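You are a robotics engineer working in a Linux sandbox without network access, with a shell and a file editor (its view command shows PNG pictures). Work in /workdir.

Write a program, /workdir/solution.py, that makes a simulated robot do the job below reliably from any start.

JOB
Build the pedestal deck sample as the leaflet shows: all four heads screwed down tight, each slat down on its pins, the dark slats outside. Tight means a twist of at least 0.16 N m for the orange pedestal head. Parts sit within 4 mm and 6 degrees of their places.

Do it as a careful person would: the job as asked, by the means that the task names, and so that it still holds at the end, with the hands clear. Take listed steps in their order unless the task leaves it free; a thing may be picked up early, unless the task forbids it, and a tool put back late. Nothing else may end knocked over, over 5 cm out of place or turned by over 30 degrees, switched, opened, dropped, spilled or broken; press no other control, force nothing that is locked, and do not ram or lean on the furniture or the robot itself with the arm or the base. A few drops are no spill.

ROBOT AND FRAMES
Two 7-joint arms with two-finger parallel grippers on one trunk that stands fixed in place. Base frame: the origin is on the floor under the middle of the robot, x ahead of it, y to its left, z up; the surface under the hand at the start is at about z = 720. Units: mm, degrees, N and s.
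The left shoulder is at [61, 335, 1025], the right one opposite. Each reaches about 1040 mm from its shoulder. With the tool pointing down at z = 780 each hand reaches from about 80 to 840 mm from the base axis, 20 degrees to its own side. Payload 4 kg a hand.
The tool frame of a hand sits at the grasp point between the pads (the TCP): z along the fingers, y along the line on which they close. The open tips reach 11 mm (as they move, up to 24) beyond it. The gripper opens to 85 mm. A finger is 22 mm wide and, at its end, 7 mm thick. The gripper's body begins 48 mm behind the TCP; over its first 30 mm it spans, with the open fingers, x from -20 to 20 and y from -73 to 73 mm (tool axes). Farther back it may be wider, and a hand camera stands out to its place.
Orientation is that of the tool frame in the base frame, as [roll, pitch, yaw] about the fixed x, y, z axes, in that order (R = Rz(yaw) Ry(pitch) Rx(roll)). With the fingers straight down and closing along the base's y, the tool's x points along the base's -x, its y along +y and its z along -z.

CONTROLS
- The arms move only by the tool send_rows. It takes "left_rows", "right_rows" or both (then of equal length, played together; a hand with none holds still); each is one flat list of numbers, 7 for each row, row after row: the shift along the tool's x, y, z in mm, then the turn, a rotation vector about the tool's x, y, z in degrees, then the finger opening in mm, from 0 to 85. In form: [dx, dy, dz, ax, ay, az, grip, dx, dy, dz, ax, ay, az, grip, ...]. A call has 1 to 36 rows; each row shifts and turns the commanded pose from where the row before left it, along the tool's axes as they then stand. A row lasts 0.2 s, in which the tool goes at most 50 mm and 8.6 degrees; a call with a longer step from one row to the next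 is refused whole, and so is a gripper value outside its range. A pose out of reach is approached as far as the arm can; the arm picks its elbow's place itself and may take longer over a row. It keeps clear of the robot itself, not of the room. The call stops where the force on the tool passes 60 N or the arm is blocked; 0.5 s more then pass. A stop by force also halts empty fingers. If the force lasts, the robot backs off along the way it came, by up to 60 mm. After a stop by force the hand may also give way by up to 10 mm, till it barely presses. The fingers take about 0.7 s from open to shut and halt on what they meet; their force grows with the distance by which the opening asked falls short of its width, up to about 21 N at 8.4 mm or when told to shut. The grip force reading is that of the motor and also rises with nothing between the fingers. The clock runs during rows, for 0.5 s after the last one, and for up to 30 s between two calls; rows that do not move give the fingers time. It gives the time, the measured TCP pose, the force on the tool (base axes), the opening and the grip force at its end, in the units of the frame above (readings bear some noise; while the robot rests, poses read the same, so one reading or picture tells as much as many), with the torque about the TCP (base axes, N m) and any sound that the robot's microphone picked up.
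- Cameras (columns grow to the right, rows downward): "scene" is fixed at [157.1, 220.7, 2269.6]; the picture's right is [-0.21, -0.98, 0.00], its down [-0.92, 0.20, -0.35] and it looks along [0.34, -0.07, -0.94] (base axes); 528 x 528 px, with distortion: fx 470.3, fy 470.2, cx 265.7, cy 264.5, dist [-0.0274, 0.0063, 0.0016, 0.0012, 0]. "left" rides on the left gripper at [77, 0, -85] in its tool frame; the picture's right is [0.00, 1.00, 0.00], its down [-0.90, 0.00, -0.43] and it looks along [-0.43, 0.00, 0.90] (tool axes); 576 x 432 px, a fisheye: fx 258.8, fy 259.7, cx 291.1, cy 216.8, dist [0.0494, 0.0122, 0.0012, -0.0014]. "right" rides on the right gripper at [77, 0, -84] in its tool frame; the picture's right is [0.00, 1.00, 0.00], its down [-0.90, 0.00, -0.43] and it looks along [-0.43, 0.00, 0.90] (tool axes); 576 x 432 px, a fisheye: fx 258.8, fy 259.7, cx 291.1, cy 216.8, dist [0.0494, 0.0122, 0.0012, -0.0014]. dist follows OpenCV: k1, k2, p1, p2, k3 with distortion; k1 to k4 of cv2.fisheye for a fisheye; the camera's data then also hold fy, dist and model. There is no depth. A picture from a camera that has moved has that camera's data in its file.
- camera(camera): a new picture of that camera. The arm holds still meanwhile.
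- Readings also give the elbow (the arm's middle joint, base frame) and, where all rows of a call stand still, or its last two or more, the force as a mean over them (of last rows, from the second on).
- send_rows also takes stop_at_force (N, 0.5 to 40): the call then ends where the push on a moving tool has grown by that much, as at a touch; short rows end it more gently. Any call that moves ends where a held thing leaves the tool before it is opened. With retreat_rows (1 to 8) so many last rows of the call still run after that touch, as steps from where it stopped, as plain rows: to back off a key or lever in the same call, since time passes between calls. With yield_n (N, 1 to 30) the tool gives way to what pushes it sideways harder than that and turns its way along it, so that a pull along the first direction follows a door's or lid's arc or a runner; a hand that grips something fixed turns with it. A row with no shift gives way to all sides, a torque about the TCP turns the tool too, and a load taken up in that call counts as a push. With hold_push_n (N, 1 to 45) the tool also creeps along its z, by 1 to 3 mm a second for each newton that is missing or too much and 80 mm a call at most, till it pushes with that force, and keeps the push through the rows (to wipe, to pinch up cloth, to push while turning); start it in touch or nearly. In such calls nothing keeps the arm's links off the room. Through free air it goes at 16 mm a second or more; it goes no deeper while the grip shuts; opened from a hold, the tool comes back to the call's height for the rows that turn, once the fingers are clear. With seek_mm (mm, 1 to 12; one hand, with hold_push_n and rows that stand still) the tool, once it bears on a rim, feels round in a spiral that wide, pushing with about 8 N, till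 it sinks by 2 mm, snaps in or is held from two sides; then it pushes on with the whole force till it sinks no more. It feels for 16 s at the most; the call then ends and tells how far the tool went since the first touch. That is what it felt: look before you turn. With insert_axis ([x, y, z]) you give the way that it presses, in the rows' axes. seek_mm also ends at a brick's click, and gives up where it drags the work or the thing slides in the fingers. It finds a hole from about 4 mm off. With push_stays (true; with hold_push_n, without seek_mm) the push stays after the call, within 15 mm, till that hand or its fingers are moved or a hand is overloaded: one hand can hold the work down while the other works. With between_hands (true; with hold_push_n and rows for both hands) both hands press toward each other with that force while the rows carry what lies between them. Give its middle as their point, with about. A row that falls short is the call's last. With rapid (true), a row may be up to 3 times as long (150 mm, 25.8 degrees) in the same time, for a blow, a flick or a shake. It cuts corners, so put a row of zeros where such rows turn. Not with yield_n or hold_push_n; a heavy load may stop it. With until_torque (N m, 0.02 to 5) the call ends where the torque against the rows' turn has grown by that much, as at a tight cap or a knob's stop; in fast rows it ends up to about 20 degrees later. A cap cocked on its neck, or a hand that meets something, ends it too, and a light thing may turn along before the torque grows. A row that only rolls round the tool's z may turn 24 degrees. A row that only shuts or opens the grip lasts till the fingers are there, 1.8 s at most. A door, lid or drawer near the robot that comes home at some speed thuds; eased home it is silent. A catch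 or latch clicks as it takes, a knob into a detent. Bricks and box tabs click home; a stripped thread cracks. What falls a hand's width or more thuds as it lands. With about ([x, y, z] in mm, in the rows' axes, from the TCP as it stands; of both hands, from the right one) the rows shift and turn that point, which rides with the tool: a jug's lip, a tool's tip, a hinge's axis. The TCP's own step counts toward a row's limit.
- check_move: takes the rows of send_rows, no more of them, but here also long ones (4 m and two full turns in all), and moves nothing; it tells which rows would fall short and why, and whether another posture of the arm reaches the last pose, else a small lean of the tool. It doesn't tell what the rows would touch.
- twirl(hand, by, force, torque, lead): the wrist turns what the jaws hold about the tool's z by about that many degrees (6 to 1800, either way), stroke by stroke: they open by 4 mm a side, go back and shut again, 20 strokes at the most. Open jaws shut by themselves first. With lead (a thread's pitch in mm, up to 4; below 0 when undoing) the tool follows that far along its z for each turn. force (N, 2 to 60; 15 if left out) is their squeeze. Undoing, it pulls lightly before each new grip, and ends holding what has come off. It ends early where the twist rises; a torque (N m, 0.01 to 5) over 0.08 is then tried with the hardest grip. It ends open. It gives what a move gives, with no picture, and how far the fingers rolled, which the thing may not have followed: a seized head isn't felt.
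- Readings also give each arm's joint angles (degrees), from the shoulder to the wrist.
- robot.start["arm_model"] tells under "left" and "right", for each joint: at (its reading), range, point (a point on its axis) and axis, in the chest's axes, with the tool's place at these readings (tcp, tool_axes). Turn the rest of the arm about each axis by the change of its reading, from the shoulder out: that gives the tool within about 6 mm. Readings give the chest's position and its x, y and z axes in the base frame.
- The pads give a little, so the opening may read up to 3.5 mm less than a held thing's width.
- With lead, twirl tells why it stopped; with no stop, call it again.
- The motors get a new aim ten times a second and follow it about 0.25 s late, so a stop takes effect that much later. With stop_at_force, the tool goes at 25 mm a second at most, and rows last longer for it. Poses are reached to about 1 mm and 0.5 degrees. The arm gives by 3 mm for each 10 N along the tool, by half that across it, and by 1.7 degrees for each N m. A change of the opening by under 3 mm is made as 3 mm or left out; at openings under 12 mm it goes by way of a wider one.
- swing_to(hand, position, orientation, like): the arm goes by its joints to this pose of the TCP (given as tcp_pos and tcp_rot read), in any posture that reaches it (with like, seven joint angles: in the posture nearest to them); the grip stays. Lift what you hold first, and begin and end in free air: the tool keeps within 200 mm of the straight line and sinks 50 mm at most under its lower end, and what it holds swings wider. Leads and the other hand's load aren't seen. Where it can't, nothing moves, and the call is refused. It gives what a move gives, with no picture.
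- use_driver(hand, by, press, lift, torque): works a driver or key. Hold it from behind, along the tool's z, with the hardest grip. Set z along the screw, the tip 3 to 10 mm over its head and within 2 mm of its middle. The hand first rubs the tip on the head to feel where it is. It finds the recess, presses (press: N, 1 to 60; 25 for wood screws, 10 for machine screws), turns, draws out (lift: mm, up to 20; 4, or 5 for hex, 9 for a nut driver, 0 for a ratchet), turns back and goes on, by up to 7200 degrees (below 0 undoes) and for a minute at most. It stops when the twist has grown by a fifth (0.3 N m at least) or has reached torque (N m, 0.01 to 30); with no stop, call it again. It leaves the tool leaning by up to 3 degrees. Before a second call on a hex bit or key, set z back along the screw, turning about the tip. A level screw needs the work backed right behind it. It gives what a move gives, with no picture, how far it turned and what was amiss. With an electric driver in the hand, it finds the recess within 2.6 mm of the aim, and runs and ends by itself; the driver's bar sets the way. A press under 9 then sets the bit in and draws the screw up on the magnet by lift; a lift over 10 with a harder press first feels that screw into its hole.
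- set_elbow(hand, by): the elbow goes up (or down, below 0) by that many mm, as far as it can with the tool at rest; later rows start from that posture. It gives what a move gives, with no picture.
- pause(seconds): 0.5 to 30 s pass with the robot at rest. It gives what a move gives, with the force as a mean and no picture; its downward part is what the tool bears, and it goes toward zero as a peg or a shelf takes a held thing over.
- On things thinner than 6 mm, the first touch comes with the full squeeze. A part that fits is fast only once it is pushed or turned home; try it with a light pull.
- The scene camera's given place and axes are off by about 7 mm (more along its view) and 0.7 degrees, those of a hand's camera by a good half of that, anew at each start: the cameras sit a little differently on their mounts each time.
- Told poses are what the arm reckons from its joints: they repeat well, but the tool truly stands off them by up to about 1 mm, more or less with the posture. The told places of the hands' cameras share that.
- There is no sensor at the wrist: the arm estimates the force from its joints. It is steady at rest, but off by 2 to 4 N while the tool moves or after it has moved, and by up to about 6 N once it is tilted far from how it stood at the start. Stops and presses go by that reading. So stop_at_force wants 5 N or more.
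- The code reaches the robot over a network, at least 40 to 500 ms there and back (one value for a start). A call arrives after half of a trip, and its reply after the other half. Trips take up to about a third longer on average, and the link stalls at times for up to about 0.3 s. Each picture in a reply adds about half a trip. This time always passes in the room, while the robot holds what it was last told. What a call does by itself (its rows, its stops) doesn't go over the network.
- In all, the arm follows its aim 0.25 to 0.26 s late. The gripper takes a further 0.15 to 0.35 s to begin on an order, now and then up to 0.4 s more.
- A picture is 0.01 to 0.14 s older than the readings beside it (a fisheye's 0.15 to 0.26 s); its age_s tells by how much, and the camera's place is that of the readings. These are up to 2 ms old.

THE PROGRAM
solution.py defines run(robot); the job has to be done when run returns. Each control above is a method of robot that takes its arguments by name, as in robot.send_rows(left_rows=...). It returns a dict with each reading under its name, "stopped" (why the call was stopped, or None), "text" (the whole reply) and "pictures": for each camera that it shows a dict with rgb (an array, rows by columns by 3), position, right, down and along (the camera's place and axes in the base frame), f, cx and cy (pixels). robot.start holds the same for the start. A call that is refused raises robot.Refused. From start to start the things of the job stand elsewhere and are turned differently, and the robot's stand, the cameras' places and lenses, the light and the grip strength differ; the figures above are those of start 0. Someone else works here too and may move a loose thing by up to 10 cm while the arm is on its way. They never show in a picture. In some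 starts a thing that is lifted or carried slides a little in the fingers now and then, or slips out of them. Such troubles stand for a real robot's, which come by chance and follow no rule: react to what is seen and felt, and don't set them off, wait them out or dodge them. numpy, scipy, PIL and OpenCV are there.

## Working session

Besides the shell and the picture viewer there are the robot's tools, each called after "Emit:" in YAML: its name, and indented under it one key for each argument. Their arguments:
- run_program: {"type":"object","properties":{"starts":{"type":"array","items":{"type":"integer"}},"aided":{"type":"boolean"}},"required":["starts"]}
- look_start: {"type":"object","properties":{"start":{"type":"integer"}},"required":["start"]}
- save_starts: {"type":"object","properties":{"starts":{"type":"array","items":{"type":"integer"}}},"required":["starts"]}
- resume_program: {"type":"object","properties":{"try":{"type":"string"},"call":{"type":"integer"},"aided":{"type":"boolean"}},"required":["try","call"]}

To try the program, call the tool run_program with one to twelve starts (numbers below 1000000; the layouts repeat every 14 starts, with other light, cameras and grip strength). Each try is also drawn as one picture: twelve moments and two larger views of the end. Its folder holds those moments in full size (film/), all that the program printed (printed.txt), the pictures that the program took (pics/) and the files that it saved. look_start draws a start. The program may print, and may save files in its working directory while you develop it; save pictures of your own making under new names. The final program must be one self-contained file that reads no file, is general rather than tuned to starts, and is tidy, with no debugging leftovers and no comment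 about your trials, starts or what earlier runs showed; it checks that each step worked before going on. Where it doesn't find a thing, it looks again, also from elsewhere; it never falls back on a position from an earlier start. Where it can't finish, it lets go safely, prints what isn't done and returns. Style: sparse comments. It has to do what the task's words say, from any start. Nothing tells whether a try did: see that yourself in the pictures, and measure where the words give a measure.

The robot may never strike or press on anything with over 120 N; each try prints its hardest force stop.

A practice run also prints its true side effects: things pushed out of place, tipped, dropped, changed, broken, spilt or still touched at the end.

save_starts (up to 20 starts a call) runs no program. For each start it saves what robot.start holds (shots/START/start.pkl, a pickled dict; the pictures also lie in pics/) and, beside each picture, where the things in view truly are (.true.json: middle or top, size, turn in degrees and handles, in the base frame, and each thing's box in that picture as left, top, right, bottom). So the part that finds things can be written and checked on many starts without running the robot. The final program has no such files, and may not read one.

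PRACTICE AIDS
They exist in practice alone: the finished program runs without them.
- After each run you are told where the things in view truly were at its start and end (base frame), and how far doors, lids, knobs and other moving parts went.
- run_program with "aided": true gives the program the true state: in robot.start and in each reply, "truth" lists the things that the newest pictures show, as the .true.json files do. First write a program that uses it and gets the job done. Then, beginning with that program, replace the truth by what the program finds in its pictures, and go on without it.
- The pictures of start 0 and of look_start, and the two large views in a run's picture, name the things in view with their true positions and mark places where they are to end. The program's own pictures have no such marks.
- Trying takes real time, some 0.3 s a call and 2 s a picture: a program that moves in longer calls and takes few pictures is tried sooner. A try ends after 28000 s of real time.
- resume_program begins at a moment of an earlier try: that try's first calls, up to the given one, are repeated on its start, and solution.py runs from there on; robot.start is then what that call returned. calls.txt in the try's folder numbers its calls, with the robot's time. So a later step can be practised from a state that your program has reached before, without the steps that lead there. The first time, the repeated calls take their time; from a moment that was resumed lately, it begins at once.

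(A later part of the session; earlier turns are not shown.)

```bash
cd /workdir; sed -n 1,520p solution.py
```

```text
"""Builds the pedestal deck sample. Lengths are in mm, angles in degrees, poses are 4 x 4 matrices."""
import collections
import copy
import functools
import itertools

import cv2
import numpy as np
from numpy.linalg import inv
from scipy.spatial import ConvexHull, cKDTree
from scipy.spatial.transform import Rotation

UP = np.array([0., 0., 1.])
DOWN = np.diag([1., -1., -1., 1.])


class Trouble(Exception):
    """A step did not work."""


class Hopeless(Trouble):
    """A step did not work, and is unlikely to at another go."""


class Slipped(Trouble):
    def __init__(self, part):
        super().__init__(f'a {part.kind} left the fingers')
        self.part = part


# ---------------------------------------------------------------- poses

def shift(x=0., y=0., z=0.):
    T = np.eye(4)
    T[:3, 3] = x, y, z
    return T


def turn(x=0., y=0., z=0.):
    T = np.eye(4)
    T[:3, :3] = cv2.Rodrigues(np.radians([float(x), float(y), float(z)]))[0]
    return T


def nudge(v):
    return shift(*v[:3]) @ turn(*v[3:6])


def apply(T, points):
    return np.asarray(points, float) @ T[:3, :3].T + T[:3, 3]


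def rotvec(T):
    return Rotation.from_matrix(T[:3, :3]).as_rotvec(degrees=True)


def about(point, T):
    return shift(*point) @ T @ shift(*-np.asarray(point, float))


def unit(v):
    return v / (np.linalg.norm(v, axis=-1, keepdims=True) + 1e-12)


def wrap(angle, period=360.):
    return (angle + period / 2) % period - period / 2


def swing(axis):
    """The level rotation vector that takes the vertical to this axis."""
    return unit(np.cross(UP, axis)) * np.degrees(np.arccos(np.clip(axis[2], -1, 1)))


def heading(T):
    return np.degrees(np.arctan2(T[1, 0], T[0, 0]))


def lean(T):
    return np.degrees(np.arccos(np.clip(T[2, 2], -1, 1)))


def apart(A, B):
    return np.linalg.norm(A[:3, 3] - B[:3, 3])


def spread(low, high, step):
    n = max(1, int(round((high - low) / step)))
    return low + (np.arange(n) + .5) * (high - low) / n


def grid(*axes):
    return np.stack(np.meshgrid(*axes, indexing='ij'), -1).reshape(-1, len(axes)).astype(float)


def ring(radius, z, n, x=0., y=0.):
    a = (np.arange(n) + .5) * 2 * np.pi / n
    return np.c_[x + radius * np.cos(a), y + radius * np.sin(a), np.full(n, float(z))]


# ---------------------------------------------------------------- shapes

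def faces(corners):
    return np.unique(ConvexHull(corners).equations.round(4), axis=0).astype(np.float32)


def pierced(planes, eye, rays, margin):
    rate = planes[:, :3] @ rays.T + np.float32(1e-9)
    t = (margin - planes[:, :3] @ eye - planes[:, 3]).astype(np.float32)[:, None] / rate
    return np.where(rate < 0, t, 0).max(0) < np.where(rate > 0, t, 1).min(0).clip(max=1)


class Solid:
    """Convex pieces, which hide and collide, and points on edges, which are matched in pictures."""

    def __init__(self):
        self.pieces, self.rounds = [], []
        self.points, self.tangents = np.zeros((0, 3)), np.zeros((0, 3))

    def piece(self, corners):
        self.pieces.append((np.array(corners, float), faces(corners)))
        self.corners = np.vstack([c for c, _ in self.pieces])
        self.low, self.high = self.corners.min(0), self.corners.max(0)
        self.bounds = faces(grid(*zip(self.low, self.high)))
        return self

    def box(self, x, y, z):
        return self.piece(grid(x, y, z))

    def mark(self, points, tangents):
        self.points = np.vstack([self.points, points])
        self.tangents = np.vstack([self.tangents, np.broadcast_to(unit(tangents), points.shape)])
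        return self

    def line(self, a, b, step):
        a, b = np.array(a, float), np.array(b, float)
        return self.mark(a + spread(0, 1, step / np.linalg.norm(b - a))[:, None] * (b - a), b - a)

    def circle(self, radius, z, x=0., y=0.):
        points = ring(radius, z, int(12 + 1.3 * radius), x, y)
        return self.mark(points, np.cross(UP, points - [x, y, z]))

    def profile(self, half, width):
        """Edges of a bar along x whose side view is the given half outline and its mirror image."""
        outline = half + [(-x, z) for x, z in half[::-1]]
        near, far = ([(x, y, z) for x, z in outline] for y in (-width / 2, width / 2))
        for i in range(len(outline)):
            for a, b in ((near[i - 1], near[i]), (far[i - 1], far[i]), (near[i], far[i])):
                self.line(a, b, 6. if np.linalg.norm(np.subtract(a, b)) > 60 else 2.)
        return self

    def lathe(self, profile, x=0., y=0., sides=16):
        for (r0, z0), (r1, z1) in zip(profile, profile[1:]):
            self.rounds += [(x, y, r0 + s * (r1 - r0), z0 + s * (z1 - z0), (r0 - r1) / (z1 - z0))
                            for s in spread(0, 1, 2.5 / (z1 - z0))]
        return self.piece(np.vstack([ring(r, z, sides, x, y) for r, z in profile]))

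    def edges(self, eye):
        """Edge points and their tangents, with the contours of round pieces as seen from eye."""
        if not self.rounds:
            return self.points, self.tangents
        x, y, r, z, slope = np.array(self.rounds * 2).T
        cos = (r - slope * (eye[2] - z)) / np.hypot(eye[0] - x, eye[1] - y)
        a = np.arctan2(eye[1] - y, eye[0] - x) + np.arccos(np.clip(cos, -1, 1)) * np.repeat([1, -1], len(self.rounds))
        points = np.c_[x + r * np.cos(a), y + r * np.sin(a), z]
        tangents = unit(np.c_[-slope * np.cos(a), -slope * np.sin(a), np.ones(len(a))])
        real = np.abs(cos) < 1
        return np.vstack([self.points, points[real]]), np.vstack([self.tangents, tangents[real]])

    def hides(self, eye, points, margin):
        """Which of the lines from eye to the points pass through the solid."""
        rays = (points - eye).astype(np.float32)
        hidden = pierced(self.bounds, eye, rays, margin)
        if hidden.any():
            hidden[hidden] = np.any([pierced(planes, eye, rays[hidden], margin) for _, planes in self.pieces], axis=0)
        return hidden

    def distance(self, points):
        """A lower bound of each point's distance; below zero inside."""
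        return np.min([(planes[:, :3] @ points.T + planes[:, 3:]).max(0) for _, planes in self.pieces], axis=0)

    @functools.lru_cache(None)
    def filling(self, step):
        points = grid(*(spread(a, b, step) for a, b in zip(self.low, self.high)))
        return points[self.distance(points) < -1]

    @functools.lru_cache(None)
    def skin(self, step):
        """Points all over the surface."""
        points = []
        for corners, _ in self.pieces:
            for triangle in corners[ConvexHull(corners).simplices]:
                n = int(np.linalg.norm(triangle - np.roll(triangle, 1, 0), axis=1).max() / step) + 1
                points += [np.array([i, j, n - i - j]) @ triangle / n for i in range(n + 1) for j in range(n + 1 - i)]
        points = np.vstack([self.corners, points])
        return points[np.unique(np.round(points / step), axis=0, return_index=True)[1]]


# Each thing's origin is the middle of its underside; a bar's x runs along its length.
STUD_X, STUD_Y = 52., 85.
PINS = (-78., -26., 26., 78.)
SLOT = 114.
BOARD = np.array([309.5, 1136., 11.])


def slab(x, y, z):
    return Solid().box((-x / 2, x / 2), (-y / 2, y / 2), (0, z)).profile([(x / 2, 0), (x / 2, z)], y)


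def paver_shape():
    s = slab(229.5, 269.5, 12)
    for x, y in grid((-STUD_X, STUD_X), (-STUD_Y, STUD_Y)):
        for profile in ([(42, 12), (42, 15), (27, 21)], [(27, 21), (27, 24)], [(18.3, 24), (18.3, 42), (15.5, 46)]):
            s.lathe(profile, x, y)
        s.circle(42, 12, x, y).circle(42, 15, x, y).circle(15.5, 46, x, y)
    return s


def head_shape():
    s = Solid().lathe([(26.3, 0), (26.3, 29.8)], sides=24).lathe([(4.9, 29.8), (4.9, 49), (3, 52)], sides=8)
    return s.circle(26.3, 0).circle(26.3, 29.8).circle(3, 52)


def pad_shape():
    s = Solid().lathe([(23.9, 0), (23.9, 7.6)], sides=24)
    return s.circle(23.9, 0).circle(23.9, 7.6).circle(5.6, 0).circle(5.6, 7.6)


def joist_shape():
    s, top = Solid().box((-127, 127), (-15, 15), (0, 13)), 27.6
    for x in ((-127, -121), (-107, 107), (121, 127)):
        s.box(x, (-15, 15), (0, top))
    for x, z in grid((-STUD_X, STUD_X), (0, top)):
        s.circle(5.9, z, x)
    for x in PINS:
        s.lathe([(4, top), (4, 34), (1.5, 38)], x, sides=8).circle(4, top, x)
    return s.profile([(127, 0), (127, top), (121, top), (121, 13), (107, 13), (107, top)], 30)


def rim_shape():
    s = Solid().box((-129.5, 129.5), (-5.8, 5.8), (12.5, 46.8))
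    for x in ((-129.5, -101), (-69, 69), (101, 129.5)):
        s.box(x, (-5.8, 5.8), (0, 46.8))
    return s.profile([(69, 0), (69, 12.5), (101, 12.5), (101, 0), (129.5, 0), (129.5, 46.8)], 11.6)


def surroundings():
    """Room kept free round the board: the next bench and what stands on it, the leaflet, the walls."""
    s = Solid().box((-400, 400), (-900, -640), (0, 142)).box((-330, 400), (-900, -695), (0, 335))
    s.piece([(x, y, z) for y in (165, 600) for x, z in ((172, 0), (172, 10), (322, 272), (400, 272), (400, 0))])
    return s.box((-400, 400), (648, 800), (0, 700)).box((375, 450), (-900, 800), (0, 700))


def tip(gap):
    """How far the finger tips reach beyond the TCP."""
    return float(np.interp(gap, (12, 30, 48, 54, 70, 85), (24.3, 23.3, 21., 19.9, 16.2, 11.2)))


@functools.lru_cache(None)
def hand_shape(gap):
    """The fingers, and the rest of the gripper."""
    fingers, body, h, t = Solid(), Solid(), gap / 2, tip(gap)
    for side in (-1, 1):
        for solid, half, outline in (
                (fingers, 11, [(h, t), (h + 7.5, t), (h + 14, t - 22), (h + 14, t - 38), (h, t - 38)]),
                (body, 19.5, [(h + 1, t - 37), (h + 14, t - 37), (h + 14, t - 48), (20, -80), (5, -74)]),
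                (body, 14, [(h + 8, t - 35), (h + 31, t - 40), (h + 33, t - 48), (68, -88), (40, -88)])):
            solid.piece([(x, side * y, z) for x in (-half, half) for y, z in outline])
    return fingers, body.piece(np.vstack([grid((-19, 19), (-20, 20), (-48,)), ring(40, -72, 8), ring(40, -100, 8)]))


def open_finger_edges():
    s, back, front, end = Solid().box((-1, 1), (-1, 1), (-60, -58)), -10.3, 9.1, 10.5
    for inner, outer in ((42.5, 50.7), (-42.5, -50.7)):
        s.line((back, inner, end - 32), (back, inner, end - 1), 1.5)
        s.line((back + 1, inner, end), (front - 1, inner, end), 1.5)
        s.line((front, inner * 1.02, end), (front, outer * .98, end), .4)
        s.line((front, outer, end - 1), (front, outer, end - 7), 1)
    return s


class Thing:
    def __init__(self, kind, pose):
        self.kind, self.solid, self.pose = kind, SHAPES[kind], pose

    @property
    def middle(self):
        return apply(self.pose, self.solid.filling(4.).mean(0))

    def skin(self, step):
        return apply(self.pose, self.solid.skin(step))

    def distance(self, points):
        return self.solid.distance(apply(inv(self.pose), points))


SHAPES = dict(board=slab(*BOARD), room=surroundings(), paver=paver_shape(), fingers=open_finger_edges(),
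              head=head_shape(), pad=pad_shape(), joist=joist_shape(), rim=rim_shape(),
              sand=slab(259, 47, 19.5), walnut=slab(259.4, 47.6, 19.5),
              rack=Solid().box((-49, -31), (-14, 14), (0, 14)).box((31, 49), (-14, 14), (0, 14)),
              deck=slab(254, 260, 112))
COUNTS = dict(head=4, sand=2, walnut=2, rim=2, joist=2, pad=4)
DISCS, SLATS = ('head', 'pad'), ('sand', 'walnut')
# Width and height without the pins.
SECTIONS = dict(head=(53, 30), pad=(48, 8), joist=(30, 28), rim=(12, 47), sand=(48, 20), walnut=(48, 20))


# ---------------------------------------------------------------- pictures

# Each material from glare to shade, as log red/green, log green/blue and log green, less those of the plywood.
TINTS = dict(board=[(-.02, -.04, .25), (.03, .04, -.3), (.09, .1, -.9), (.11, .14, -1.3)],
             table=[(.22, -.29, -.6), (.46, -.19, -1.03), (.58, -.12, -1.5), (.55, .05, -2.)],
             head=[(.3, -.05, -.15), (.5, .4, -.54), (.62, .9, -.92), (.8, 1.3, -1.4), (.62, .6, -1.5)],
             pad=[(-.18, -.36, -.8), (-.14, -.31, -1.15), (-.09, -.22, -1.5), (0, -.1, -2.4)],
             joist=[(-.24, -.43, .7), (-.12, -.28, -.15), (-.09, -.22, -.65), (-.01, -.11, -.64)],
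             rim=[(-.13, -.21, .5), (-.1, -.16, .03), (-.07, -.12, -.45), (-.04, -.06, -.7)],
             sand=[(.06, -.02, .1), (.12, .11, -.33), (.16, .21, -.63), (.33, .58, -1.83)],
             walnut=[(-.01, -.25, -.6), (.12, -.05, -1.08), (.19, .11, -1.52), (.36, .35, -2.35)])
CONCRETE = (-.11, -.24, -.35)
TINT_LOW, TINT_STEP, TINT_BINS = np.array([-.5, -.7, -3.2]), np.array([.02, .03, .15]), np.array([75, 75, 30])


@functools.lru_cache(None)
def tint_odds():
    bins, likeness = TINT_LOW + (grid(*map(np.arange, TINT_BINS)) + .5) * TINT_STEP, {}
    for kind, knots in TINTS.items():
        scale = np.array([.025, .04, .25]) * (2 if kind == 'head' else 1)
        curve = np.vstack([np.linspace(a, b, 12) for a, b in zip(knots, knots[1:])])
        likeness[kind] = (1 + cKDTree(curve / scale).query(bins / scale)[0] ** 2 / 4) ** -4
    total = sum(likeness.values()) + .001
    return {kind: (value / total).astype(np.float32) for kind, value in likeness.items()}


def camera_pose(picture):
    T = shift(*picture['position'])
    axes = np.array([picture['right'], picture['down'], picture['along']]).T
    T[:3, :3] = Rotation.from_matrix(axes).as_matrix()
    return T


class Camera:
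    """A hand's fisheye. Calibration corrects its mount on the tool and finds how plywood looks to it."""

    def __init__(self, picture, tool):
        self.mount = inv(tool) @ camera_pose(picture)
        self.focal = np.array([picture['f'], picture['fy']])
        self.centre = np.array([picture['cx'], picture['cy']])
        self.bend = [*picture['dist'][::-1], 1.]
        self.plywood = np.zeros(3)

    def pixels(self, points):
        r = np.hypot(points[..., 0], points[..., 1]) + 1e-9
        angle = np.minimum(np.arctan2(r, points[..., 2]), 1.6)
        return self.centre + self.focal * points[..., :2] * (angle * np.polyval(self.bend, angle ** 2) / r)[..., None]


def sample(image, pixels):
    flat = pixels.reshape(-1, 2).astype(np.float32)
    block = np.resize(flat, (len(flat) // 512 + 1, 512, 2))
    values = cv2.remap(image, block, None, cv2.INTER_LINEAR, borderMode=cv2.BORDER_REPLICATE)
    return values.reshape(-1, *image.shape[2:])[:len(flat)].reshape(pixels.shape[:-1] + image.shape[2:])


class View:
    def __init__(self, picture, camera, tool, gap):
        self.camera, self.tool = camera, tool
        rgb = cv2.GaussianBlur(np.asarray(picture['rgb'], np.float32), (0, 0), .7)
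        self.image = 2.5 * rgb - 1.5 * rgb.mean(2, keepdims=True)
        self.grain = np.percentile(np.linalg.norm(np.diff(self.image[20:260, 90:-90], axis=0), axis=2), 40)
        r, g, b = cv2.split(np.log(cv2.GaussianBlur(rgb, (0, 0), .8) + 4))
        self.tints = cv2.merge([r - g, g - b, g])
        free = cv2.circle(np.zeros(g.shape, np.uint8), camera.centre.astype(int).tolist(), int(.52 * g.shape[1]), 1, -1)
        for corners, _ in itertools.chain(*(solid.pieces for solid in hand_shape(round(gap)))):
            outline = camera.pixels(apply(inv(camera.mount), (corners + corners[:, None]).reshape(-1, 3) / 2))
            cv2.fillConvexPoly(free, cv2.convexHull(outline.astype(np.int32)), 0)
        self.free = cv2.erode(free, np.ones((9, 9)), borderValue=0)

    @property
    def pose(self):
        return self.tool @ self.camera.mount

    @property
    def eye(self):
        return self.pose[:3, 3]

    def pixels(self, points):
        return self.camera.pixels(apply(inv(self.pose), points))

    def tint(self, points):
        return sample(self.tints, self.pixels(points))

    def darkness(self, points):
        return np.median(self.tints[..., 2]) - self.tint(points)[:, 2]

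    def without(self, points, radius):
        """The view with the pixels round these points blanked out."""
        view = copy.copy(self)
        view.free = self.free.copy()
        for pixel in self.pixels(points).round().astype(int).tolist():
            cv2.circle(view.free, pixel, radius, 0, -1)
        return view

    def looks_like(self, kind, points):
        """How likely the colour seen at each point is that of this kind of thing."""
        bins = (self.tint(points) - self.camera.plywood - TINT_LOW) / TINT_STEP
        return tint_odds()[kind][np.ravel_multi_index(bins.astype(int).T, TINT_BINS, mode='clip')]

    def shows(self, points, others=()):
        """Which points lie in the picture and are hidden neither by the hand nor by the other things."""
        seen = sample(self.free, self.pixels(points)) > 0
        for other in others:
            if seen.any():
                back = inv(other.pose)
                seen[seen] = ~other.solid.hides(apply(back, self.eye), apply(back, points[seen] + 2 * UP), .5)
        return seen


class Outline:
    """The edge points of a thing that a view shows, each with the best edge of the picture within reach."""

    def __init__(self, thing, view, others, reach):
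        self.thing, self.view = thing, view
        eye = apply(inv(thing.pose), view.eye)
        points, tangents = thing.solid.edges(eye)
        seen = ~thing.solid.hides(eye, points + .3 * unit(eye - points), -.05)
        seen[seen] = view.shows(apply(thing.pose, points[seen]), [o for o in others if o is not thing])
        self.points, self.tangents = points[seen], tangents[seen]
        self.across = np.cross(self.tangents, unit(self.points - eye))
        at = self.pixels(self.points)
        along = unit(self.pixels(self.points + .2 * self.tangents) - at)
        self.normals = along[:, ::-1] * [-1, 1]
        steps = np.arange(-reach - 1, reach + 1.01, .5)
        line = at[:, None] + steps[:, None] * self.normals[:, None]
        colours = sum(sample(view.image, line + k * along[:, None]) for k in (-1.2, 0, 1.2)) / 3
        slope = np.linalg.norm(colours[:, 2:] - colours[:, :-2], axis=-1)
        before, here, after, steps = slope[:, :-2], slope[:, 1:-1], slope[:, 2:], steps[2:-2]
        merit = np.sqrt(here) * (here >= before) * (here > after) * np.exp(-2 * (steps / reach) ** 2)
        best = np.arange(len(at)), merit.argmax(1)
        before, here, after, real = before[best], here[best], after[best], merit[best] > 0
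        offset = steps[best[1]] + .25 * (before - after) / np.minimum(before - 2 * here + after, -1e-6)
        self.targets = at + self.normals * (offset * real)[:, None]
        self.strength = np.maximum(here * real - view.grain, 0) * np.sqrt(150 / (colours.mean((1, 2)) + 15))
        self.weights = np.minimum(self.strength / 24, 1) * np.linalg.norm(self.across, axis=1)

    def pixels(self, points):
        return self.view.pixels(apply(self.thing.pose, points))

    def misses(self):
        return ((self.pixels(self.points) - self.targets) * self.normals).sum(1)


def fit(pairs, move, sigma, others=(), reaches=(10, 6, 4, 2.5, 2)):
    """Finds the x, of about the size sigma, with which move(x) lays each pair's thing on the edges in its view."""
    x, prior = np.zeros(len(sigma)), (1.2 / np.array(sigma, float)) ** 2

    def misses(at):
        move(at)
        return np.concatenate([o.misses() for o in outlines])

    for reach in reaches:
        outlines = [Outline(thing, view, others, reach) for thing, view in pairs]
        weights, r, step = np.concatenate([o.weights for o in outlines]), misses(x), np.zeros(len(x))
        J = np.array([misses(x + .01 * e) - r for e in np.eye(len(x))]) * 100
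        for scale in reach * np.array([1, .5, .3, .2, .2, .2]):
            w = weights / (1 + ((r + step @ J) / scale) ** 2)
            step = -np.linalg.solve((J * w) @ J.T + np.diag(prior), J @ (w * r) + prior * x)
        x = x + step
        move(x)
    return x


def align(things, views, sigma, others=(), frame=None, **options):
    """Moves the things as one onto their edges; sigma holds for shifts and turns in frame."""
    frame = things[0].pose if frame is None else frame
    starts = [inv(frame) @ thing.pose for thing in things]

    def move(x):
        for thing, start in zip(things, starts):
            thing.pose = frame @ nudge(x) @ start

    return fit(list(itertools.product(things, views)), move, sigma, others, **options)


def edge_hits(thing, views, others):
    """How well each edge point in sight is confirmed, and how much it tells of each of the thing's axes."""
    outlines = [Outline(thing, view, others, 2.5) for view in views]
    hits = np.concatenate([np.clip((o.strength - 2) / 8, 0, 1) * np.exp(-(o.misses() / 1.4) ** 4) for o in outlines])
    return hits, np.vstack([o.across for o in outlines]) ** 2


def edge_support(thing, views, others=(), unseen=0.):
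    """The share of the thing's edges that the views confirm, for each of its two level directions."""
    hits, weights = edge_hits(thing, views, others)
    return np.delete((hits @ weights + [unseen, 0, 0]) / (weights.sum(0) + 1), np.abs(thing.pose[2, :3]).argmax())


def colour_support(thing, views, others=()):
    points, others = apply(thing.pose, thing.solid.filling(4.)), [other for other in others if other is not thing]
    points = points[points[:, 2] >= np.percentile(points[:, 2], 80) - .5]
    odds = np.concatenate([view.looks_like(thing.kind, points[view.shows(points, others)]) for view in views])
    return odds.sum() / (len(odds) + 2)


def support(thing, views, others=(), unseen=0.):
    """From 0 to 1: how well the views bear out the thing's pose. Ends that are out of sight count as unseen."""
    mirrors = thing.kind == 'joist'
    colour = 1. if mirrors else min(1., 2 * colour_support(thing, views, others))
    return colour * edge_support(thing, views, others, unseen).min()


def best_views(thing, views, count=4):
    points = apply(thing.pose, thing.solid.points[::5])
    merits = np.array([view.shows(points) @ np.linalg.norm(points - view.eye, axis=1) ** -2 for view in views])
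    return [views[i] for i in np.argsort(-merits)[:count] if merits[i] >= .3 * merits.max()]


def calibrate(views, things, sigmas):
    """Corrects a camera's mount by the things and the open fingers."""
    camera, fingers, close = views[0].camera, Thing('fingers', np.eye(4)), [copy.copy(view) for view in views]
    for view in close:
        view.tool, view.free = np.eye(4), np.ones_like(view.free)
```

```bash
cd /workdir; sed -n 1420,1938p solution.py
```

```text
        if merit < .55 and (paver := find_paver(views, self.paver.pose[2, 3])):
            change = paver.pose @ inv(self.paver.pose)
            moved = [Thing(thing.kind, raised(change, -change[2, 3]) @ thing.pose) for thing in deck]
            align(moved, views, sigma, moved)
            if edge_support(moved[0], views, moved).min() > merit + .1:
                for thing, new in zip(deck, moved):
                    thing.pose = new.pose

    def check_deck(self, views):
        """Takes a step back if its part, open to view, has been knocked off its seat."""
        for step, part in reversed(self.placed.items()):
            skin, others = part.skin(4.), self.things(part)
            covered = any(other.pose[2, 3] > part.pose[2, 3] and other.distance(skin + 6 * UP).min() < 0
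                          for other in self.placed.values())
            if part.kind == 'head' or covered or max(view.shows(skin, others).mean() for view in views) < .4:
                continue
            if best_fit(copy.copy(part), views, others, [part.pose], (1.5, 1, .3, .2, .2, .5), unseen=1) < GONE:
                self.todo = [other for other in STEPS if other in self.todo or other == step]
                return self.lose(self.placed.pop(step))

    def track_deck(self, view, others):
        """Takes up the small error that the arm's poses have in its present posture."""
        deck = [self.paver, *self.placed.values()]
        align(deck, [view], (1, 1, .3, .01, .01, .3), others, reaches=(7, 4, 2.5, 2))
        for joist in deck:
            if joist.kind == 'joist':
                align([joist], [view], (.4, .4, .01, .01, .01, .3), others, reaches=(3, 2))

    # ------------------------------------------------------------ moving parts

    def travel(self, arm, goal):
        """Goes over everything to the goal, once the other arm is out of the way."""
        for other in self.arms:
            if other is not arm and goal is not arm.rest and apart(other.pose, other.rest) > 10:
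                self.travel(other, other.rest)
        points = np.vstack(hand_points(round(arm.gap), max(round(arm.gap), round(arm.grip))))
        if arm.load:
            points = np.vstack([points, apply(arm.hold, arm.load.solid.skin(8.))])
        things, room, floor = Terrain(self.things(arm.load)), Terrain([self.board, self.room]), self.paver.pose[2, 3]
        if room.rise(goal[None], points, 0)[0] > 0:
            raise Trouble(f'there is no room for the {arm.name} hand')
        open_air = apply(self.board.pose, (-110, 0, 200))
        open_air[1] = np.clip((arm.pose[1, 3] + goal[1, 3]) / 2, open_air[1] - 400, open_air[1] + 200)
        for stops in ([], [shift(*open_air - T[:3, 3]) @ T for T in (arm.pose, goal)]):
            way = np.array([arm.pose] + arm.route(stops + [goal], 20))
            lowest = (points @ way[:, 2, :3].T + way[:, 2, 3]).min(0)
            rise = np.maximum(things.rise(way, points, 22) + 18, floor + 60 - lowest)
            if not stops:
                rise = np.maximum(rise, room.rise(way, points, 9) + 5)
            top = (way[:, 2, 3] + rise)[rise > 0].max(initial=0)
            if top < floor + 330:
                break
        ends = [[arm.drawn_in(raised(T, top - T[2, 3]))] * int(T[2, 3] < top) for T in (arm.pose, goal)]
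        arm.move(*ends[0], *(arm.drawn_in(raised(T, max(top - T[2, 3], 0))) for T in stops), *ends[1], goal)

    def still_there(self, part, views, sigma):
        before, middle, tilt = part.pose, shift(*part.middle), 2 if lean(part.pose) > 2.5 else .3
        sigmas = sigma, sigma, .5, tilt, tilt, sigma / 2
        for along in (0,) if part.kind in DISCS else (0, 2 * sigma, -2 * sigma):
            if best_fit(part, views, self.things(part), [before @ shift(along)], sigmas, middle, not along) >= SEEN:
                return True
        part.pose = before
        return False

    def way_out(self, part):
        """The shortest level move after which a part can be lifted without catching under the deck."""
        def clearance(things, moves):
            points = (part.skin(4.) + moves[:, None]).reshape(-1, 3)
            return min((thing.distance(points).min() for thing in things), default=np.inf)

        deck = [self.paver, *self.placed.values()]
        bars, lift = [thing for thing in deck[1:] if thing.kind not in DISCS], np.outer(range(25, 110, 12), UP)
        for way in np.vstack([ring(0, 0, 1)] + [ring(length, 4, 18) for length in (10, 20, 35, 55, 80, 110)]):
            if clearance(bars, way + lift) > 3 and (not way.any() or clearance(deck, np.linspace(4 * UP, way, 6)) > -2):
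                return way
        return np.zeros(3)

    def pick(self, arm, part, choice):
        grip, planned = choice.grip, part.pose @ choice.twist
        part.pose, arm.grip = planned, grip.opening
        arm.failed_picks.append(planned @ grip.pose)
        hover = arm.drawn_in(backed_off(raised(planned @ grip.pose, choice.rise), 65))
        self.travel(arm, hover)
        if not self.still_there(part, [arm.look()], 3):
            self.lose(part)
            raise Trouble(f'a {part.kind} is not where it was')
        arm.failed_picks.pop()
        choice = choose(arm, part.pose, AS_IT_IS, grip, self.terrain(part), grip.spare + 1, slack=5)
        if apart(planned, part.pose) > 6 or choice.cost == np.inf:
            raise Trouble(f'a {part.kind} lies otherwise than it seemed')
        tool = raised(part.pose @ grip.pose, choice.rise)
        arm.feel(arm.drawn_in(backed_off(tool, 30)), tool, step=5)
        if arm.pose[2, 3] < tool[2, 3] + 2.5:
            self.still_there(part, [arm.look()], 1)
            aside = self.way_out(part)
            if arm.grasp(part, grip):
                moves = [4 * UP, aside] * bool(aside.any()) + [aside + 16 * UP]
                arm.feel(*(arm.drawn_in(shift(*move) @ arm.pose) for move in moves), force=15, step=5)
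                return grip
        arm.failed_picks.append(tool)
        self.lose(part)
        self.let_go(arm, grip.opening)
        raise Trouble(f'the fingers did not get round a {part.kind}')

    def measure_hold(self, arm, view, unseen=1.):
        """The part may have swung between the pads or slid down them, but not up."""
        part, pads = arm.load, arm.pose @ shift(z=tip(arm.gap) - 6)
        slides = sorted(grid((0, -9, 9, -18, 18), (0, 8), (0, -9, 9, -20, 20)).tolist(), key=np.linalg.norm)
        starts = [pads @ shift(x, 0, z) @ turn(y=pitch) @ inv(pads) @ part.pose for x, z, pitch in slides]
        for sliding in (2, .05):
            merit = best_fit(part, [view], [], starts, (4, .6, sliding, .7, 4, .5), pads, unseen)
            if (part.pose @ inv(arm.pose @ arm.hold) @ pads)[2, 3] < pads[2, 3] + 1:
                break
        if merit < SEEN:
            part.pose = arm.pose @ arm.hold
            raise Trouble(f'a {part.kind} does not sit in the fingers as it did')
        arm.hold = inv(arm.pose) @ part.pose

    def let_go(self, arm, opening, aside=(0, 0, 0)):
        arm.load = None
        arm.set_grip(opening)
        clear = shift(*aside) @ arm.pose
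        if np.linalg.norm(aside) > 1:
            clear = arm.leaned(clear, clear[:3, 3])
            arm.feel(clear, step=2)
        arm.move(*(arm.drawn_in(backed_off(clear, by)) for by in (12, 28, 55)))

    def set_down(self, arm, grip, spot):
        part, terrain = arm.load, self.terrain(arm.load)

        def aim():
            choice = choose(arm, spot, twists(part.kind, 'rest'), grip._replace(pose=inv(arm.hold)), terrain, 9, 6)
            if choice.cost == np.inf:
                raise Trouble(f'a {part.kind} cannot be set down')
            return spot @ choice.twist @ inv(arm.hold), choice

        self.travel(arm, arm.drawn_in(raised(aim()[0], 30)))
        self.measure_hold(arm, arm.look())
        tool, choice = aim()
        if not arm.feel(arm.drawn_in(raised(tool, 22)), raised(tool, choice.rise + 3), step=5):
            arm.feel(raised(tool, choice.rise - 1), force=6, step=1.5)
        self.let_go(arm, grip.opening)
        part.pose = landing(part.kind, spot, choice.twist)

    def spots(self, part, arms):
        """Free spots clear of the finished deck, and the terrain as it will be then."""
        later = Terrain(self.things(part) + self.racks + [self.room, Thing('deck', self.paver.pose)])
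        return free_spots(part.kind, self.board, later, arms, part.middle), later

    @staticmethod
    def place(arm, part, grip, spots, terrain):
        """The best of the spots to set down a part that is held by this grip."""
        return cheapest(Relay(extra + way.cost, arm, part, way, spot) for extra, spot in spots
                        for ways in (twists(part.kind, 'rest'), twists_as_held(part.kind, grip))
                        for way in [choose(arm, spot, ways, grip, terrain, 8)])

    def plan_relay(self, part, taker, onward, limit=np.inf):
        """The best way for either arm to move the part to where the taker gets one of the onward grips on it."""
        kind, terrain, best = part.kind, self.terrain(part), Relay(limit)
        least = min(cost for cost, _ in onward)
        for arm in self.arms:
            picks = [choose(arm, part.pose, twists(kind), grip, terrain, grip.spare)
                     for grip in grips(kind) + odd_grips(kind) * (part in self.strays)]
            picks = sorted((pick for pick in picks if pick.cost < np.inf), key=lambda pick: pick.cost)
            spots, later = self.spots(part, {arm, taker})
            for (extra, spot), pick in itertools.product(spots, picks[:30 if part in self.strays else 8]):
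                cost = 1 + extra / 2 + pick.cost
                if cost + least < best.cost:
                    place = choose(arm, spot, twists(kind, 'rest'), pick.grip, terrain, 6)
                    cost += place.cost
                    if cost + least < best.cost:
                        then = choose_pick(taker, kind, landing(kind, spot, place.twist), later, onward)
                        best = cheapest([best, Relay(cost + min(then.cost, least + 15), arm, part, pick, spot)])
        return best

    def relay(self, plan):
        self.set_down(plan.arm, self.pick(plan.arm, plan.part, plan.way), plan.spot)

    def obtain(self, arm, parts, onward):
        """Gets one of the parts into this hand, by way of free spots if it cannot be taken straight."""
        good = min(cost for cost, _ in onward) + 3
        for _ in range(4):
            picks = {part: choose_pick(arm, part.kind, part.pose, self.terrain(part), onward) for part in parts}
            part = min(parts, key=lambda p: picks[p].cost)
            plans = [self.plan_relay(p, arm, onward, picks[part].cost) for p in parts if picks[part].cost > good]
            plan = cheapest(plans)
            if plan.cost < picks[part].cost:
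                self.relay(plan)
                parts, good = [plan.part], good + 20
            elif picks[part].cost < np.inf:
                return self.pick(arm, part, picks[part])
            else:
                break
        terrain = self.terrain(part)
        plan = cheapest(Relay(way.cost, hand, part, way) for grip in grips_as_it_lies(part) for hand in self.arms
                        for way in [choose(hand, part.pose, AS_IT_IS, grip, terrain, grip.spare)])
        if plan.cost < np.inf:
            self.pick(plan.arm, part, plan.way)
        else:
            self.drag(self.drags(part))
        raise Trouble(f'a {part.kind} lies awkwardly')

    def nearest_arm(self, part):
        return min(self.arms, key=lambda arm: np.linalg.norm(arm.shoulder - part.middle))

    def drags(self, part):
        """Ways to free a part, with their costs: into a seat next to it, to a clearer place, or a neighbour away."""
        arm, terrain, skin = self.nearest_arm(part), self.terrain(part), part.solid.skin(4.)
        leaning, surface, holds = np.abs(part.pose[2, :3]).max() < .92, cKDTree(part.skin(4.)), grips_as_it_lies(part)
        ways = [apply(seat @ inv(part.pose), part.middle) - part.middle for seat in self.free_seats(part.kind)
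                if off_seat(part, seat)[1] < 30 and lean(part.pose) < 35]
        around = np.vstack([ring(length, 0, 24) for length in (12, 20, 32, 55, 85)[:3 if part.kind in DISCS else 5]])
        for way in ways or apply(turn(z=heading(part.pose) + 7.5), around):
            poses = np.array([shift(*way[:2] * share) @ part.pose for share in np.linspace(0, 1, 9)])
            climb, points = terrain.rise(poses, skin, 0), apply(poses[-1], skin)
            crowd = np.mean([terrain.under(points, margin) > part.middle[2] for margin in (5, 10, 15, 22)])
            off_board = (terrain.under(points) <= terrain.table).mean()
            far = max(np.linalg.norm((part.middle + way - arm.shoulder)[:2]) - 710, 0) / 200
            free = sum(choose(arm, poses[-1], AS_IT_IS, grip, terrain, grip.spare).cost < np.inf for grip in holds)
            cost = crowd + off_board + far + np.linalg.norm(way) / 1000 - .6 * free / (free + 2) * (off_board < .3)
            yield cost + leaning + (climb.max() > max(climb[0], 0) + 3), part, way * [1, 1, 0]
        for other in self.loose:
            points = other.skin(4.)
            if other is not part and surface.query(points)[0].min() < 12:
                way = 40 * unit((other.middle - surface.data[surface.query(other.middle)[1]]) * [1, 1, 0])
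                covered = Terrain([self.board, part]).under(other.middle, 8) > points[:, 2].max()
                yield .6 + covered + 2 * (terrain.under(points + way) <= terrain.table).mean(), other, way

    def drag(self, options):
        """Slides a part under the finger tips, in the best of these ways that has not failed before."""
        def cost(option):
            hindrance, thing, way = option
            return hindrance + sum(np.linalg.norm(start - thing.middle) < 10 and unit(way) @ unit(earlier) > .6
                                   for start, earlier in self.dragged)

        _, part, way = min(options, key=cost)
        arm, top = self.nearest_arm(part), np.r_[part.middle[:2], Terrain([self.board, part]).under(part.middle, 7)]
        self.dragged.append((part.middle, way))
        self.lose(part)
        if abs(self.touch(arm, part, top, heading(part.pose) + np.arange(0, 360, 90), 0)) < 8:
            goal = shift(*way) @ arm.aim
            arm.send([arm.aim] * 3 + arm.route([goal], 3) + [goal], hold_push_n=8)
        arm.aim = arm.pose
        arm.move(arm.drawn_in(raised(arm.pose, 40)))

    def hand_over(self, given, onward):
        """Passes a bar from the right hand to the left, which takes it a quarter turn nearer to its top."""
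        giver, taker, part = self.right, self.left, self.right.load
        place = shift(*apply(self.board.pose, (-40, -270, 120))) @ turn(x=45 - 90 * quarter(given))
        self.travel(giver, place @ shift(z=-SECTIONS[part.kind][1] / 2) @ inv(giver.hold))
        self.measure_hold(giver, giver.look())
        hand = cKDTree(apply(giver.pose, np.vstack(hand_points(given.width, given.opening))))
        choice = cheapest(Choice(cost + grip.cost + taker.strain(tool[None])[0], grip) for cost, grip in onward
                          for tool in [part.pose @ grip.pose] if quarter(grip) == quarter(given) - 1
                          and hand.query(apply(tool, np.vstack(hand_points(grip.width, grip.opening))))[0].min() > 15)
        if choice.cost == np.inf:
            raise Trouble(f'a {part.kind} cannot be handed over')
        grip = choice.grip
        tool, taker.grip = part.pose @ grip.pose, grip.opening
        taker.move(taker.drawn_in(tool @ shift(z=-100)), tool @ shift(z=-45))
        if taker.feel(tool, step=5) or not taker.grasp(part, grip):
            giver, given = taker, grip
        giver.load = None
        giver.set_grip(given.opening)
        giver.move(*(giver.drawn_in(giver.pose @ shift(z=-by)) for by in (15, 35, 100)), giver.rest)
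        if not taker.load:
            raise Trouble(f'a {part.kind} was not handed over')
        return grip

    def fetch(self, step):
        """Gets a part for this step into the left hand, the right way up."""
        kind, seat = step[0], self.seat(step)
        parts = [part for part in self.loose if part.kind == kind]
        parts = [part for part in parts if part in self.strays] or parts
        part, terrain = parts[0], self.terrain(parts[0])
        onward = [(choose(self.left, seat, twists(kind, 'seat'), grip, terrain, DROP[kind]).cost, grip)
                  for grip in grips(kind)]
        if min(cost for cost, _ in onward) == np.inf:
            raise Trouble(f'the seat of a {kind} is out of reach')
        if kind in DISCS or part.pose[2, 2] > abs(part.pose[2, 1]):
            return self.obtain(self.left, parts, onward)
        sides = [(3 * quarter(grip), grip) for grip in odd_grips(kind)
                 if quarter(grip) in (1, 2) and grip.pose[0, 3] < -25 and -.1 < grip.pose[0, 2] < .5]
        while quarter(given := self.obtain(self.right, [part], sides)) == 2:
            spots = list(self.spots(part, self.arms)[0])
            grip = self.hand_over(given, [(self.place(self.left, part, grip, spots, terrain).cost, grip)
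                                          for grip in odd_grips(kind) if quarter(grip) == 1])
            self.set_down(self.left, grip, self.place(self.left, part, grip, spots, terrain).spot)
        return self.hand_over(given, onward)

    def make_room(self, step):
        """Moves aside the parts that the hand could hardly get at once this step is done."""
        kind = step[0]
        deck, coming = Thing('deck', self.paver.pose), Thing(kind, self.seat(step))
        for part in list(self.loose):
            alone = part.kind == kind and sum(other.kind == kind for other in self.loose) == 1
            gap, stray = deck.distance(part.skin(8.)).min(), part in self.strays
            aloft = part.skin(8.)[:, 2].min() > deck.pose[2, 3] + 5 or (gap < 0 and stray)
            if (part.kind == kind and (alone or stray)) or (gap > 85 and not aloft):
                continue
            others, any_grip = self.things(part) + [self.room], [(0, grip) for grip in grips(part.kind)]
            now, then = (choose_pick(self.left, part.kind, part.pose, Terrain(others + more), any_grip).cost
                         for more in ([], [coming]))
            if (aloft or then > now + 1.6) and (plan := self.plan_relay(part, self.left, any_grip)).arm:
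                self.relay(plan)

    # ------------------------------------------------------------ fitting parts

    def insert(self, step, grip):
        arm, part, kind = self.left, self.left.load, step[0]
        terrain = self.terrain(part)

        def aim():
            seat, held = self.seat(step), grip._replace(pose=inv(arm.hold))
            choice = choose(arm, seat, twists(kind, 'seat'), held, terrain, DROP[kind] + 1, 3)
            if choice.cost == np.inf:
                raise Trouble(f'a {kind} cannot be seated as it is held')
            return seat, seat @ choice.twist @ inv(arm.hold), choice.rise

        seat, tool, rise = aim()
        self.travel(arm, arm.drawn_in(raised(tool, ENTRY[kind] + 22)))
        for dx, dy in ((0, 0), (0, 0), (0, 1.2), (0, -1.2), (1.2, 0), (-1.2, 0), (0, 2.2), (0, -2.2)):
            for _ in range(3):
                view = arm.look()
                self.measure_hold(arm, view, unseen=0)
                self.track_deck(view, self.things())
                before, (seat, tool, rise) = tool, aim()
                arm.feel(arm.drawn_in(raised(tool, ENTRY[kind] + 8)), step=5)
                if apart(before, tool) < 2.5 and np.linalg.norm(rotvec(inv(before) @ tool)) < 3:
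                    break
            tool = raised(shift(*seat[:3, :3] @ (dx, dy, 0)) @ tool, rise + .5)
            arm.feel(arm.drawn_in(raised(tool, max(ENTRY[kind] + 3 - rise, 0))), tool, force=6, step=2)
            if part.pose[2, 3] - seat[2, 3] < max(ENTRY[kind] - 3.5, rise + 2):
                pads = apply(arm.pose, (0, 0, tip(arm.gap) - 8))
                upright = about(apply(part.pose, (0, 0, 14)), turn(*-swing(part.pose[:3, 2])))
                return self.let_go(arm, grip.opening, (apply(upright, pads) - pads) * [1, 1, 0] * (kind == 'rim'))
            arm.move(arm.drawn_in(raised(arm.pose, 10)))
        raise Trouble(f'a {kind} did not go into its seat')

    def inspect(self, part, seat, heights=(0, 5, 11)):
        """Gives how far the part is seen to stand over its seat and beside it."""
        arm = self.left
        if part.kind in ('joist', 'rim'):
            side = arm.pose[:3, 1] * [1, 1, 0]
            side *= -np.sign(side @ arm.stretch(arm.pose))
            arm.move(arm.drawn_in(shift(*side * (70 + side @ (seat[:3, 3] - arm.pose[:3, 3]))) @ arm.pose))
        view, others, before = arm.look(), self.things(part), self.paver.pose
        part.pose = seat
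        self.track_deck(view, others + [part])
        seat = self.paver.pose @ inv(before) @ seat
        sigma = (1.5, 1, 3, 3, 2, 1) if len(heights) > 1 else (2, 1, .3, .2, .2, 1)
        if best_fit(part, [view], others, [seat @ shift(z=z) for z in heights], sigma) < SEEN:
            return np.inf, np.inf
        return off_seat(part, seat)

    def touch(self, arm, part, point, yaws, opening):
        """Sets the finger tips down on a point of the part. Gives how far over it they came to bear."""
        over = shift(*point + tip(opening) * UP)
        tools = np.array([arm.leaned(over @ turn(z=yaw) @ DOWN, point) for yaw in yaws])
        clear = self.terrain(part).rise(tools, hand_points(opening, opening)[1], 6) < -3
        costs = np.where(clear, arm.strain(tools, 5), np.inf)
        if costs.min() == np.inf:
            raise Trouble(f'a {part.kind} is out of reach')
        tool, arm.grip = tools[costs.argmin()], opening
        self.travel(arm, arm.drawn_in(raised(tool, 40)))
        if not arm.feel(arm.drawn_in(raised(tool, 20)), step=5):
            arm.feel(raised(tool, -12), force=9, step=2)
        return apply(arm.pose, hand_shape(opening)[0].corners)[:, 2].min() - point[2]

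    def press(self, part, seat):
        """Pushes on the part's middle. Gives how far it is felt to stand over its seat."""
        arm, top = self.left, apply(seat, (0, 0, SECTIONS[part.kind][1]))
        yaws = [arm.bearing(top)] if part.kind in DISCS else [heading(seat), heading(seat) + 180]
        high = self.touch(arm, part, top, yaws, 28 if part.kind in DISCS else 0 if part.kind == 'rim' else 14)
        arm.grip = 70
        arm.move(arm.drawn_in(raised(arm.pose, 50)))
        return high if high > -5 else np.inf

    def seated(self, part, step, fell_in):
        """Checks by eye, and by a push where that leaves doubt; the gaps of the deck hide a slat's height."""
        high, beside = (np.inf, 0) if fell_in or part.kind in SLATS else self.inspect(part, self.seat(step))
        if high > 2.2 and beside < 5:
            high = self.press(part, self.seat(step))
            if high < 2.2:
                _, beside = self.inspect(part, self.seat(step), heights=[0])
        return high < 2.2 and beside < 3.5

    def fit_part(self, step):
        fell_in = [part for part in self.loose if part.kind == step[0] and off_seat(part, self.seat(step))[1] < 3.5
                   and lean(part.pose) < 12 and self.pushes[step] < 2]
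        self.pushes[step] = self.pushes[step] + 1 if fell_in else 0
        if fell_in:
            part = fell_in[0]
        else:
            grip = self.fetch(step)
            part = self.left.load
            self.insert(step, grip)
        if not self.seated(part, step, fell_in):
            self.lose(part)
            raise Trouble(f'a {part.kind} does not sit right')
        self.loose.remove(part)
        self.placed[step] = part

    def screw(self, step):
        """Turns a head down stroke by stroke, slowly at the end, until it stalls the wrist twice over."""
        arm, head, stud = self.left, self.placed[step], self.paver.pose @ shift(*step[1:])
        facing = shift(*stud[:3, 3]) @ turn(z=arm.bearing(stud[:3, 3]))

        def tool(roll, height):
            return facing @ turn(z=roll) @ shift(z=max(height, HEAD_TIGHT) + 17) @ DOWN @ turn(y=tilt) @ shift(z=-10)

        def rolled():
            side = (inv(facing) @ arm.aim)[:3, 1]
            return np.degrees(np.arctan2(side[0], -side[1]))

        for tilt in range(0, 32, 2):
            rolls = [roll for roll in range(0, 101, 20) if np.isfinite(arm.strain(tool(roll, HEAD_TIGHT)[None])[0])]
            if len(rolls) > 3:
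                break
        else:
            raise Trouble('a head is out of reach')
        height, sweep, stalls = min(HEAD_LOOSE, (inv(stud) @ head.pose)[2, 3] + .5), rolls[-1], 0
        arm.grip = 68
        self.travel(arm, arm.drawn_in(raised(tool(sweep, height), 65)))
        blocked = arm.feel(arm.drawn_in(raised(tool(sweep, height), 30)), tool(sweep, height), step=5)
        while not blocked and stalls < 2 and height > HEAD_TIGHT - 1.2 * LEAD:
            if rolled() < 25 - sweep:
                arm.set_grip(68)
                arm.send([tool(roll, height) for roll in np.r_[np.arange(rolled(), sweep, 8.), sweep, sweep]])
                arm.take_up_drift(.6)
                arm.send([tool(sweep, height)])
            arm.set_grip(0)
            if abs(arm.gap - 52) > 4:
                break
            roll, free = rolled(), (height - HEAD_TIGHT) / LEAD * 360 - 70
            angles = spread(0, min(free, roll + sweep), 7) if free > 25 else spread(0, roll + sweep, 3.5)
            stroke = [tool(roll - angle, height - angle / 360 * LEAD) for angle in angles + angles[0]]
            stopped = arm.send(stroke, until_torque=STALL_TORQUE)
            turned = roll - rolled()
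            height -= turned / 360 * LEAD
            stalls = stalls + 1 if stopped and turned < 6 else 0
            if stopped:
                arm.set_grip(68)
        self.let_go(arm, 68)
        high, beside = self.inspect(head, stud @ shift(z=HEAD_TIGHT))
        if beside > 3:
            del self.placed[step]
            self.lose(head)
        if stalls < 2 or high > 2.2 or beside > 3:
            raise Trouble('a head is not screwed down')
        head.pose = self.paver.pose @ shift(*step[1:], HEAD_TIGHT)

    # ------------------------------------------------------------ the whole

    def free_hands(self):
        """Puts down by feel whatever is still held."""
        for arm in self.arms:
            if arm.tangled:
                arm.untangle()
        for arm in self.arms:
            if part := arm.load:
                grip = Grip(inv(arm.hold), round(arm.gap), min(round(arm.gap) + 14, 85), 0, 0)
                place = self.place(arm, part, grip, self.spots(part, {arm, self.left})[0], self.terrain(part))
                if place.cost == np.inf:
                    raise Trouble(f'there is no place to set a {part.kind} down')
                tool = place.spot @ place.way.twist @ grip.pose
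                self.travel(arm, arm.drawn_in(raised(tool, 40)))
                arm.feel(raised(tool, place.way.rise - 2), force=6, step=2.5)
                self.lose(part)
                self.let_go(arm, grip.opening)

    def lacks_part(self, step):
        return step not in self.placed and not any(part.kind == step[0] for part in self.loose)

    def advance(self):
        """Does the first step that is still open."""
        self.free_hands()
        while self.lost:
            part = self.lost.pop()
            self.search(part.kind, part.middle)
        if self.lacks_part(self.todo[0]):
            self.search(self.todo[0][0])
        step = self.todo[0]
        if self.lacks_part(step):
            raise Hopeless(f'no {step[0]} was found')
        if step not in self.placed:
            self.make_room(step)
            self.fit_part(step)
        if step[0] == 'head':
            self.screw(step)
        self.todo.remove(step)

    def withdraw(self):
        self.free_hands()
        for arm in self.arms:
            self.travel(arm, arm.rest)

    def persist(self, work, patience):
        """Tells whether the work went through before the patience ran out."""
        while patience > 0:
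            try:
                work()
                return True
            except (Trouble, self.robot.Refused) as trouble:
                print(f'Trouble: {trouble}.')
                patience -= 6 if isinstance(trouble, Hopeless) else 1
                if isinstance(trouble, Slipped):
                    self.lose(trouble.part)
        return False


def run(robot):
    job = Job(robot)
    if job.persist(job.survey, 3):
        for _ in range(2 * len(STEPS)):
            if not job.todo or not job.persist(job.advance, 16):
                break
        job.persist(job.withdraw, 3)
    print('Not done: ' + ', '.join(kind for kind, _, _ in job.todo) if job.todo else 'The deck sample is built.')
```

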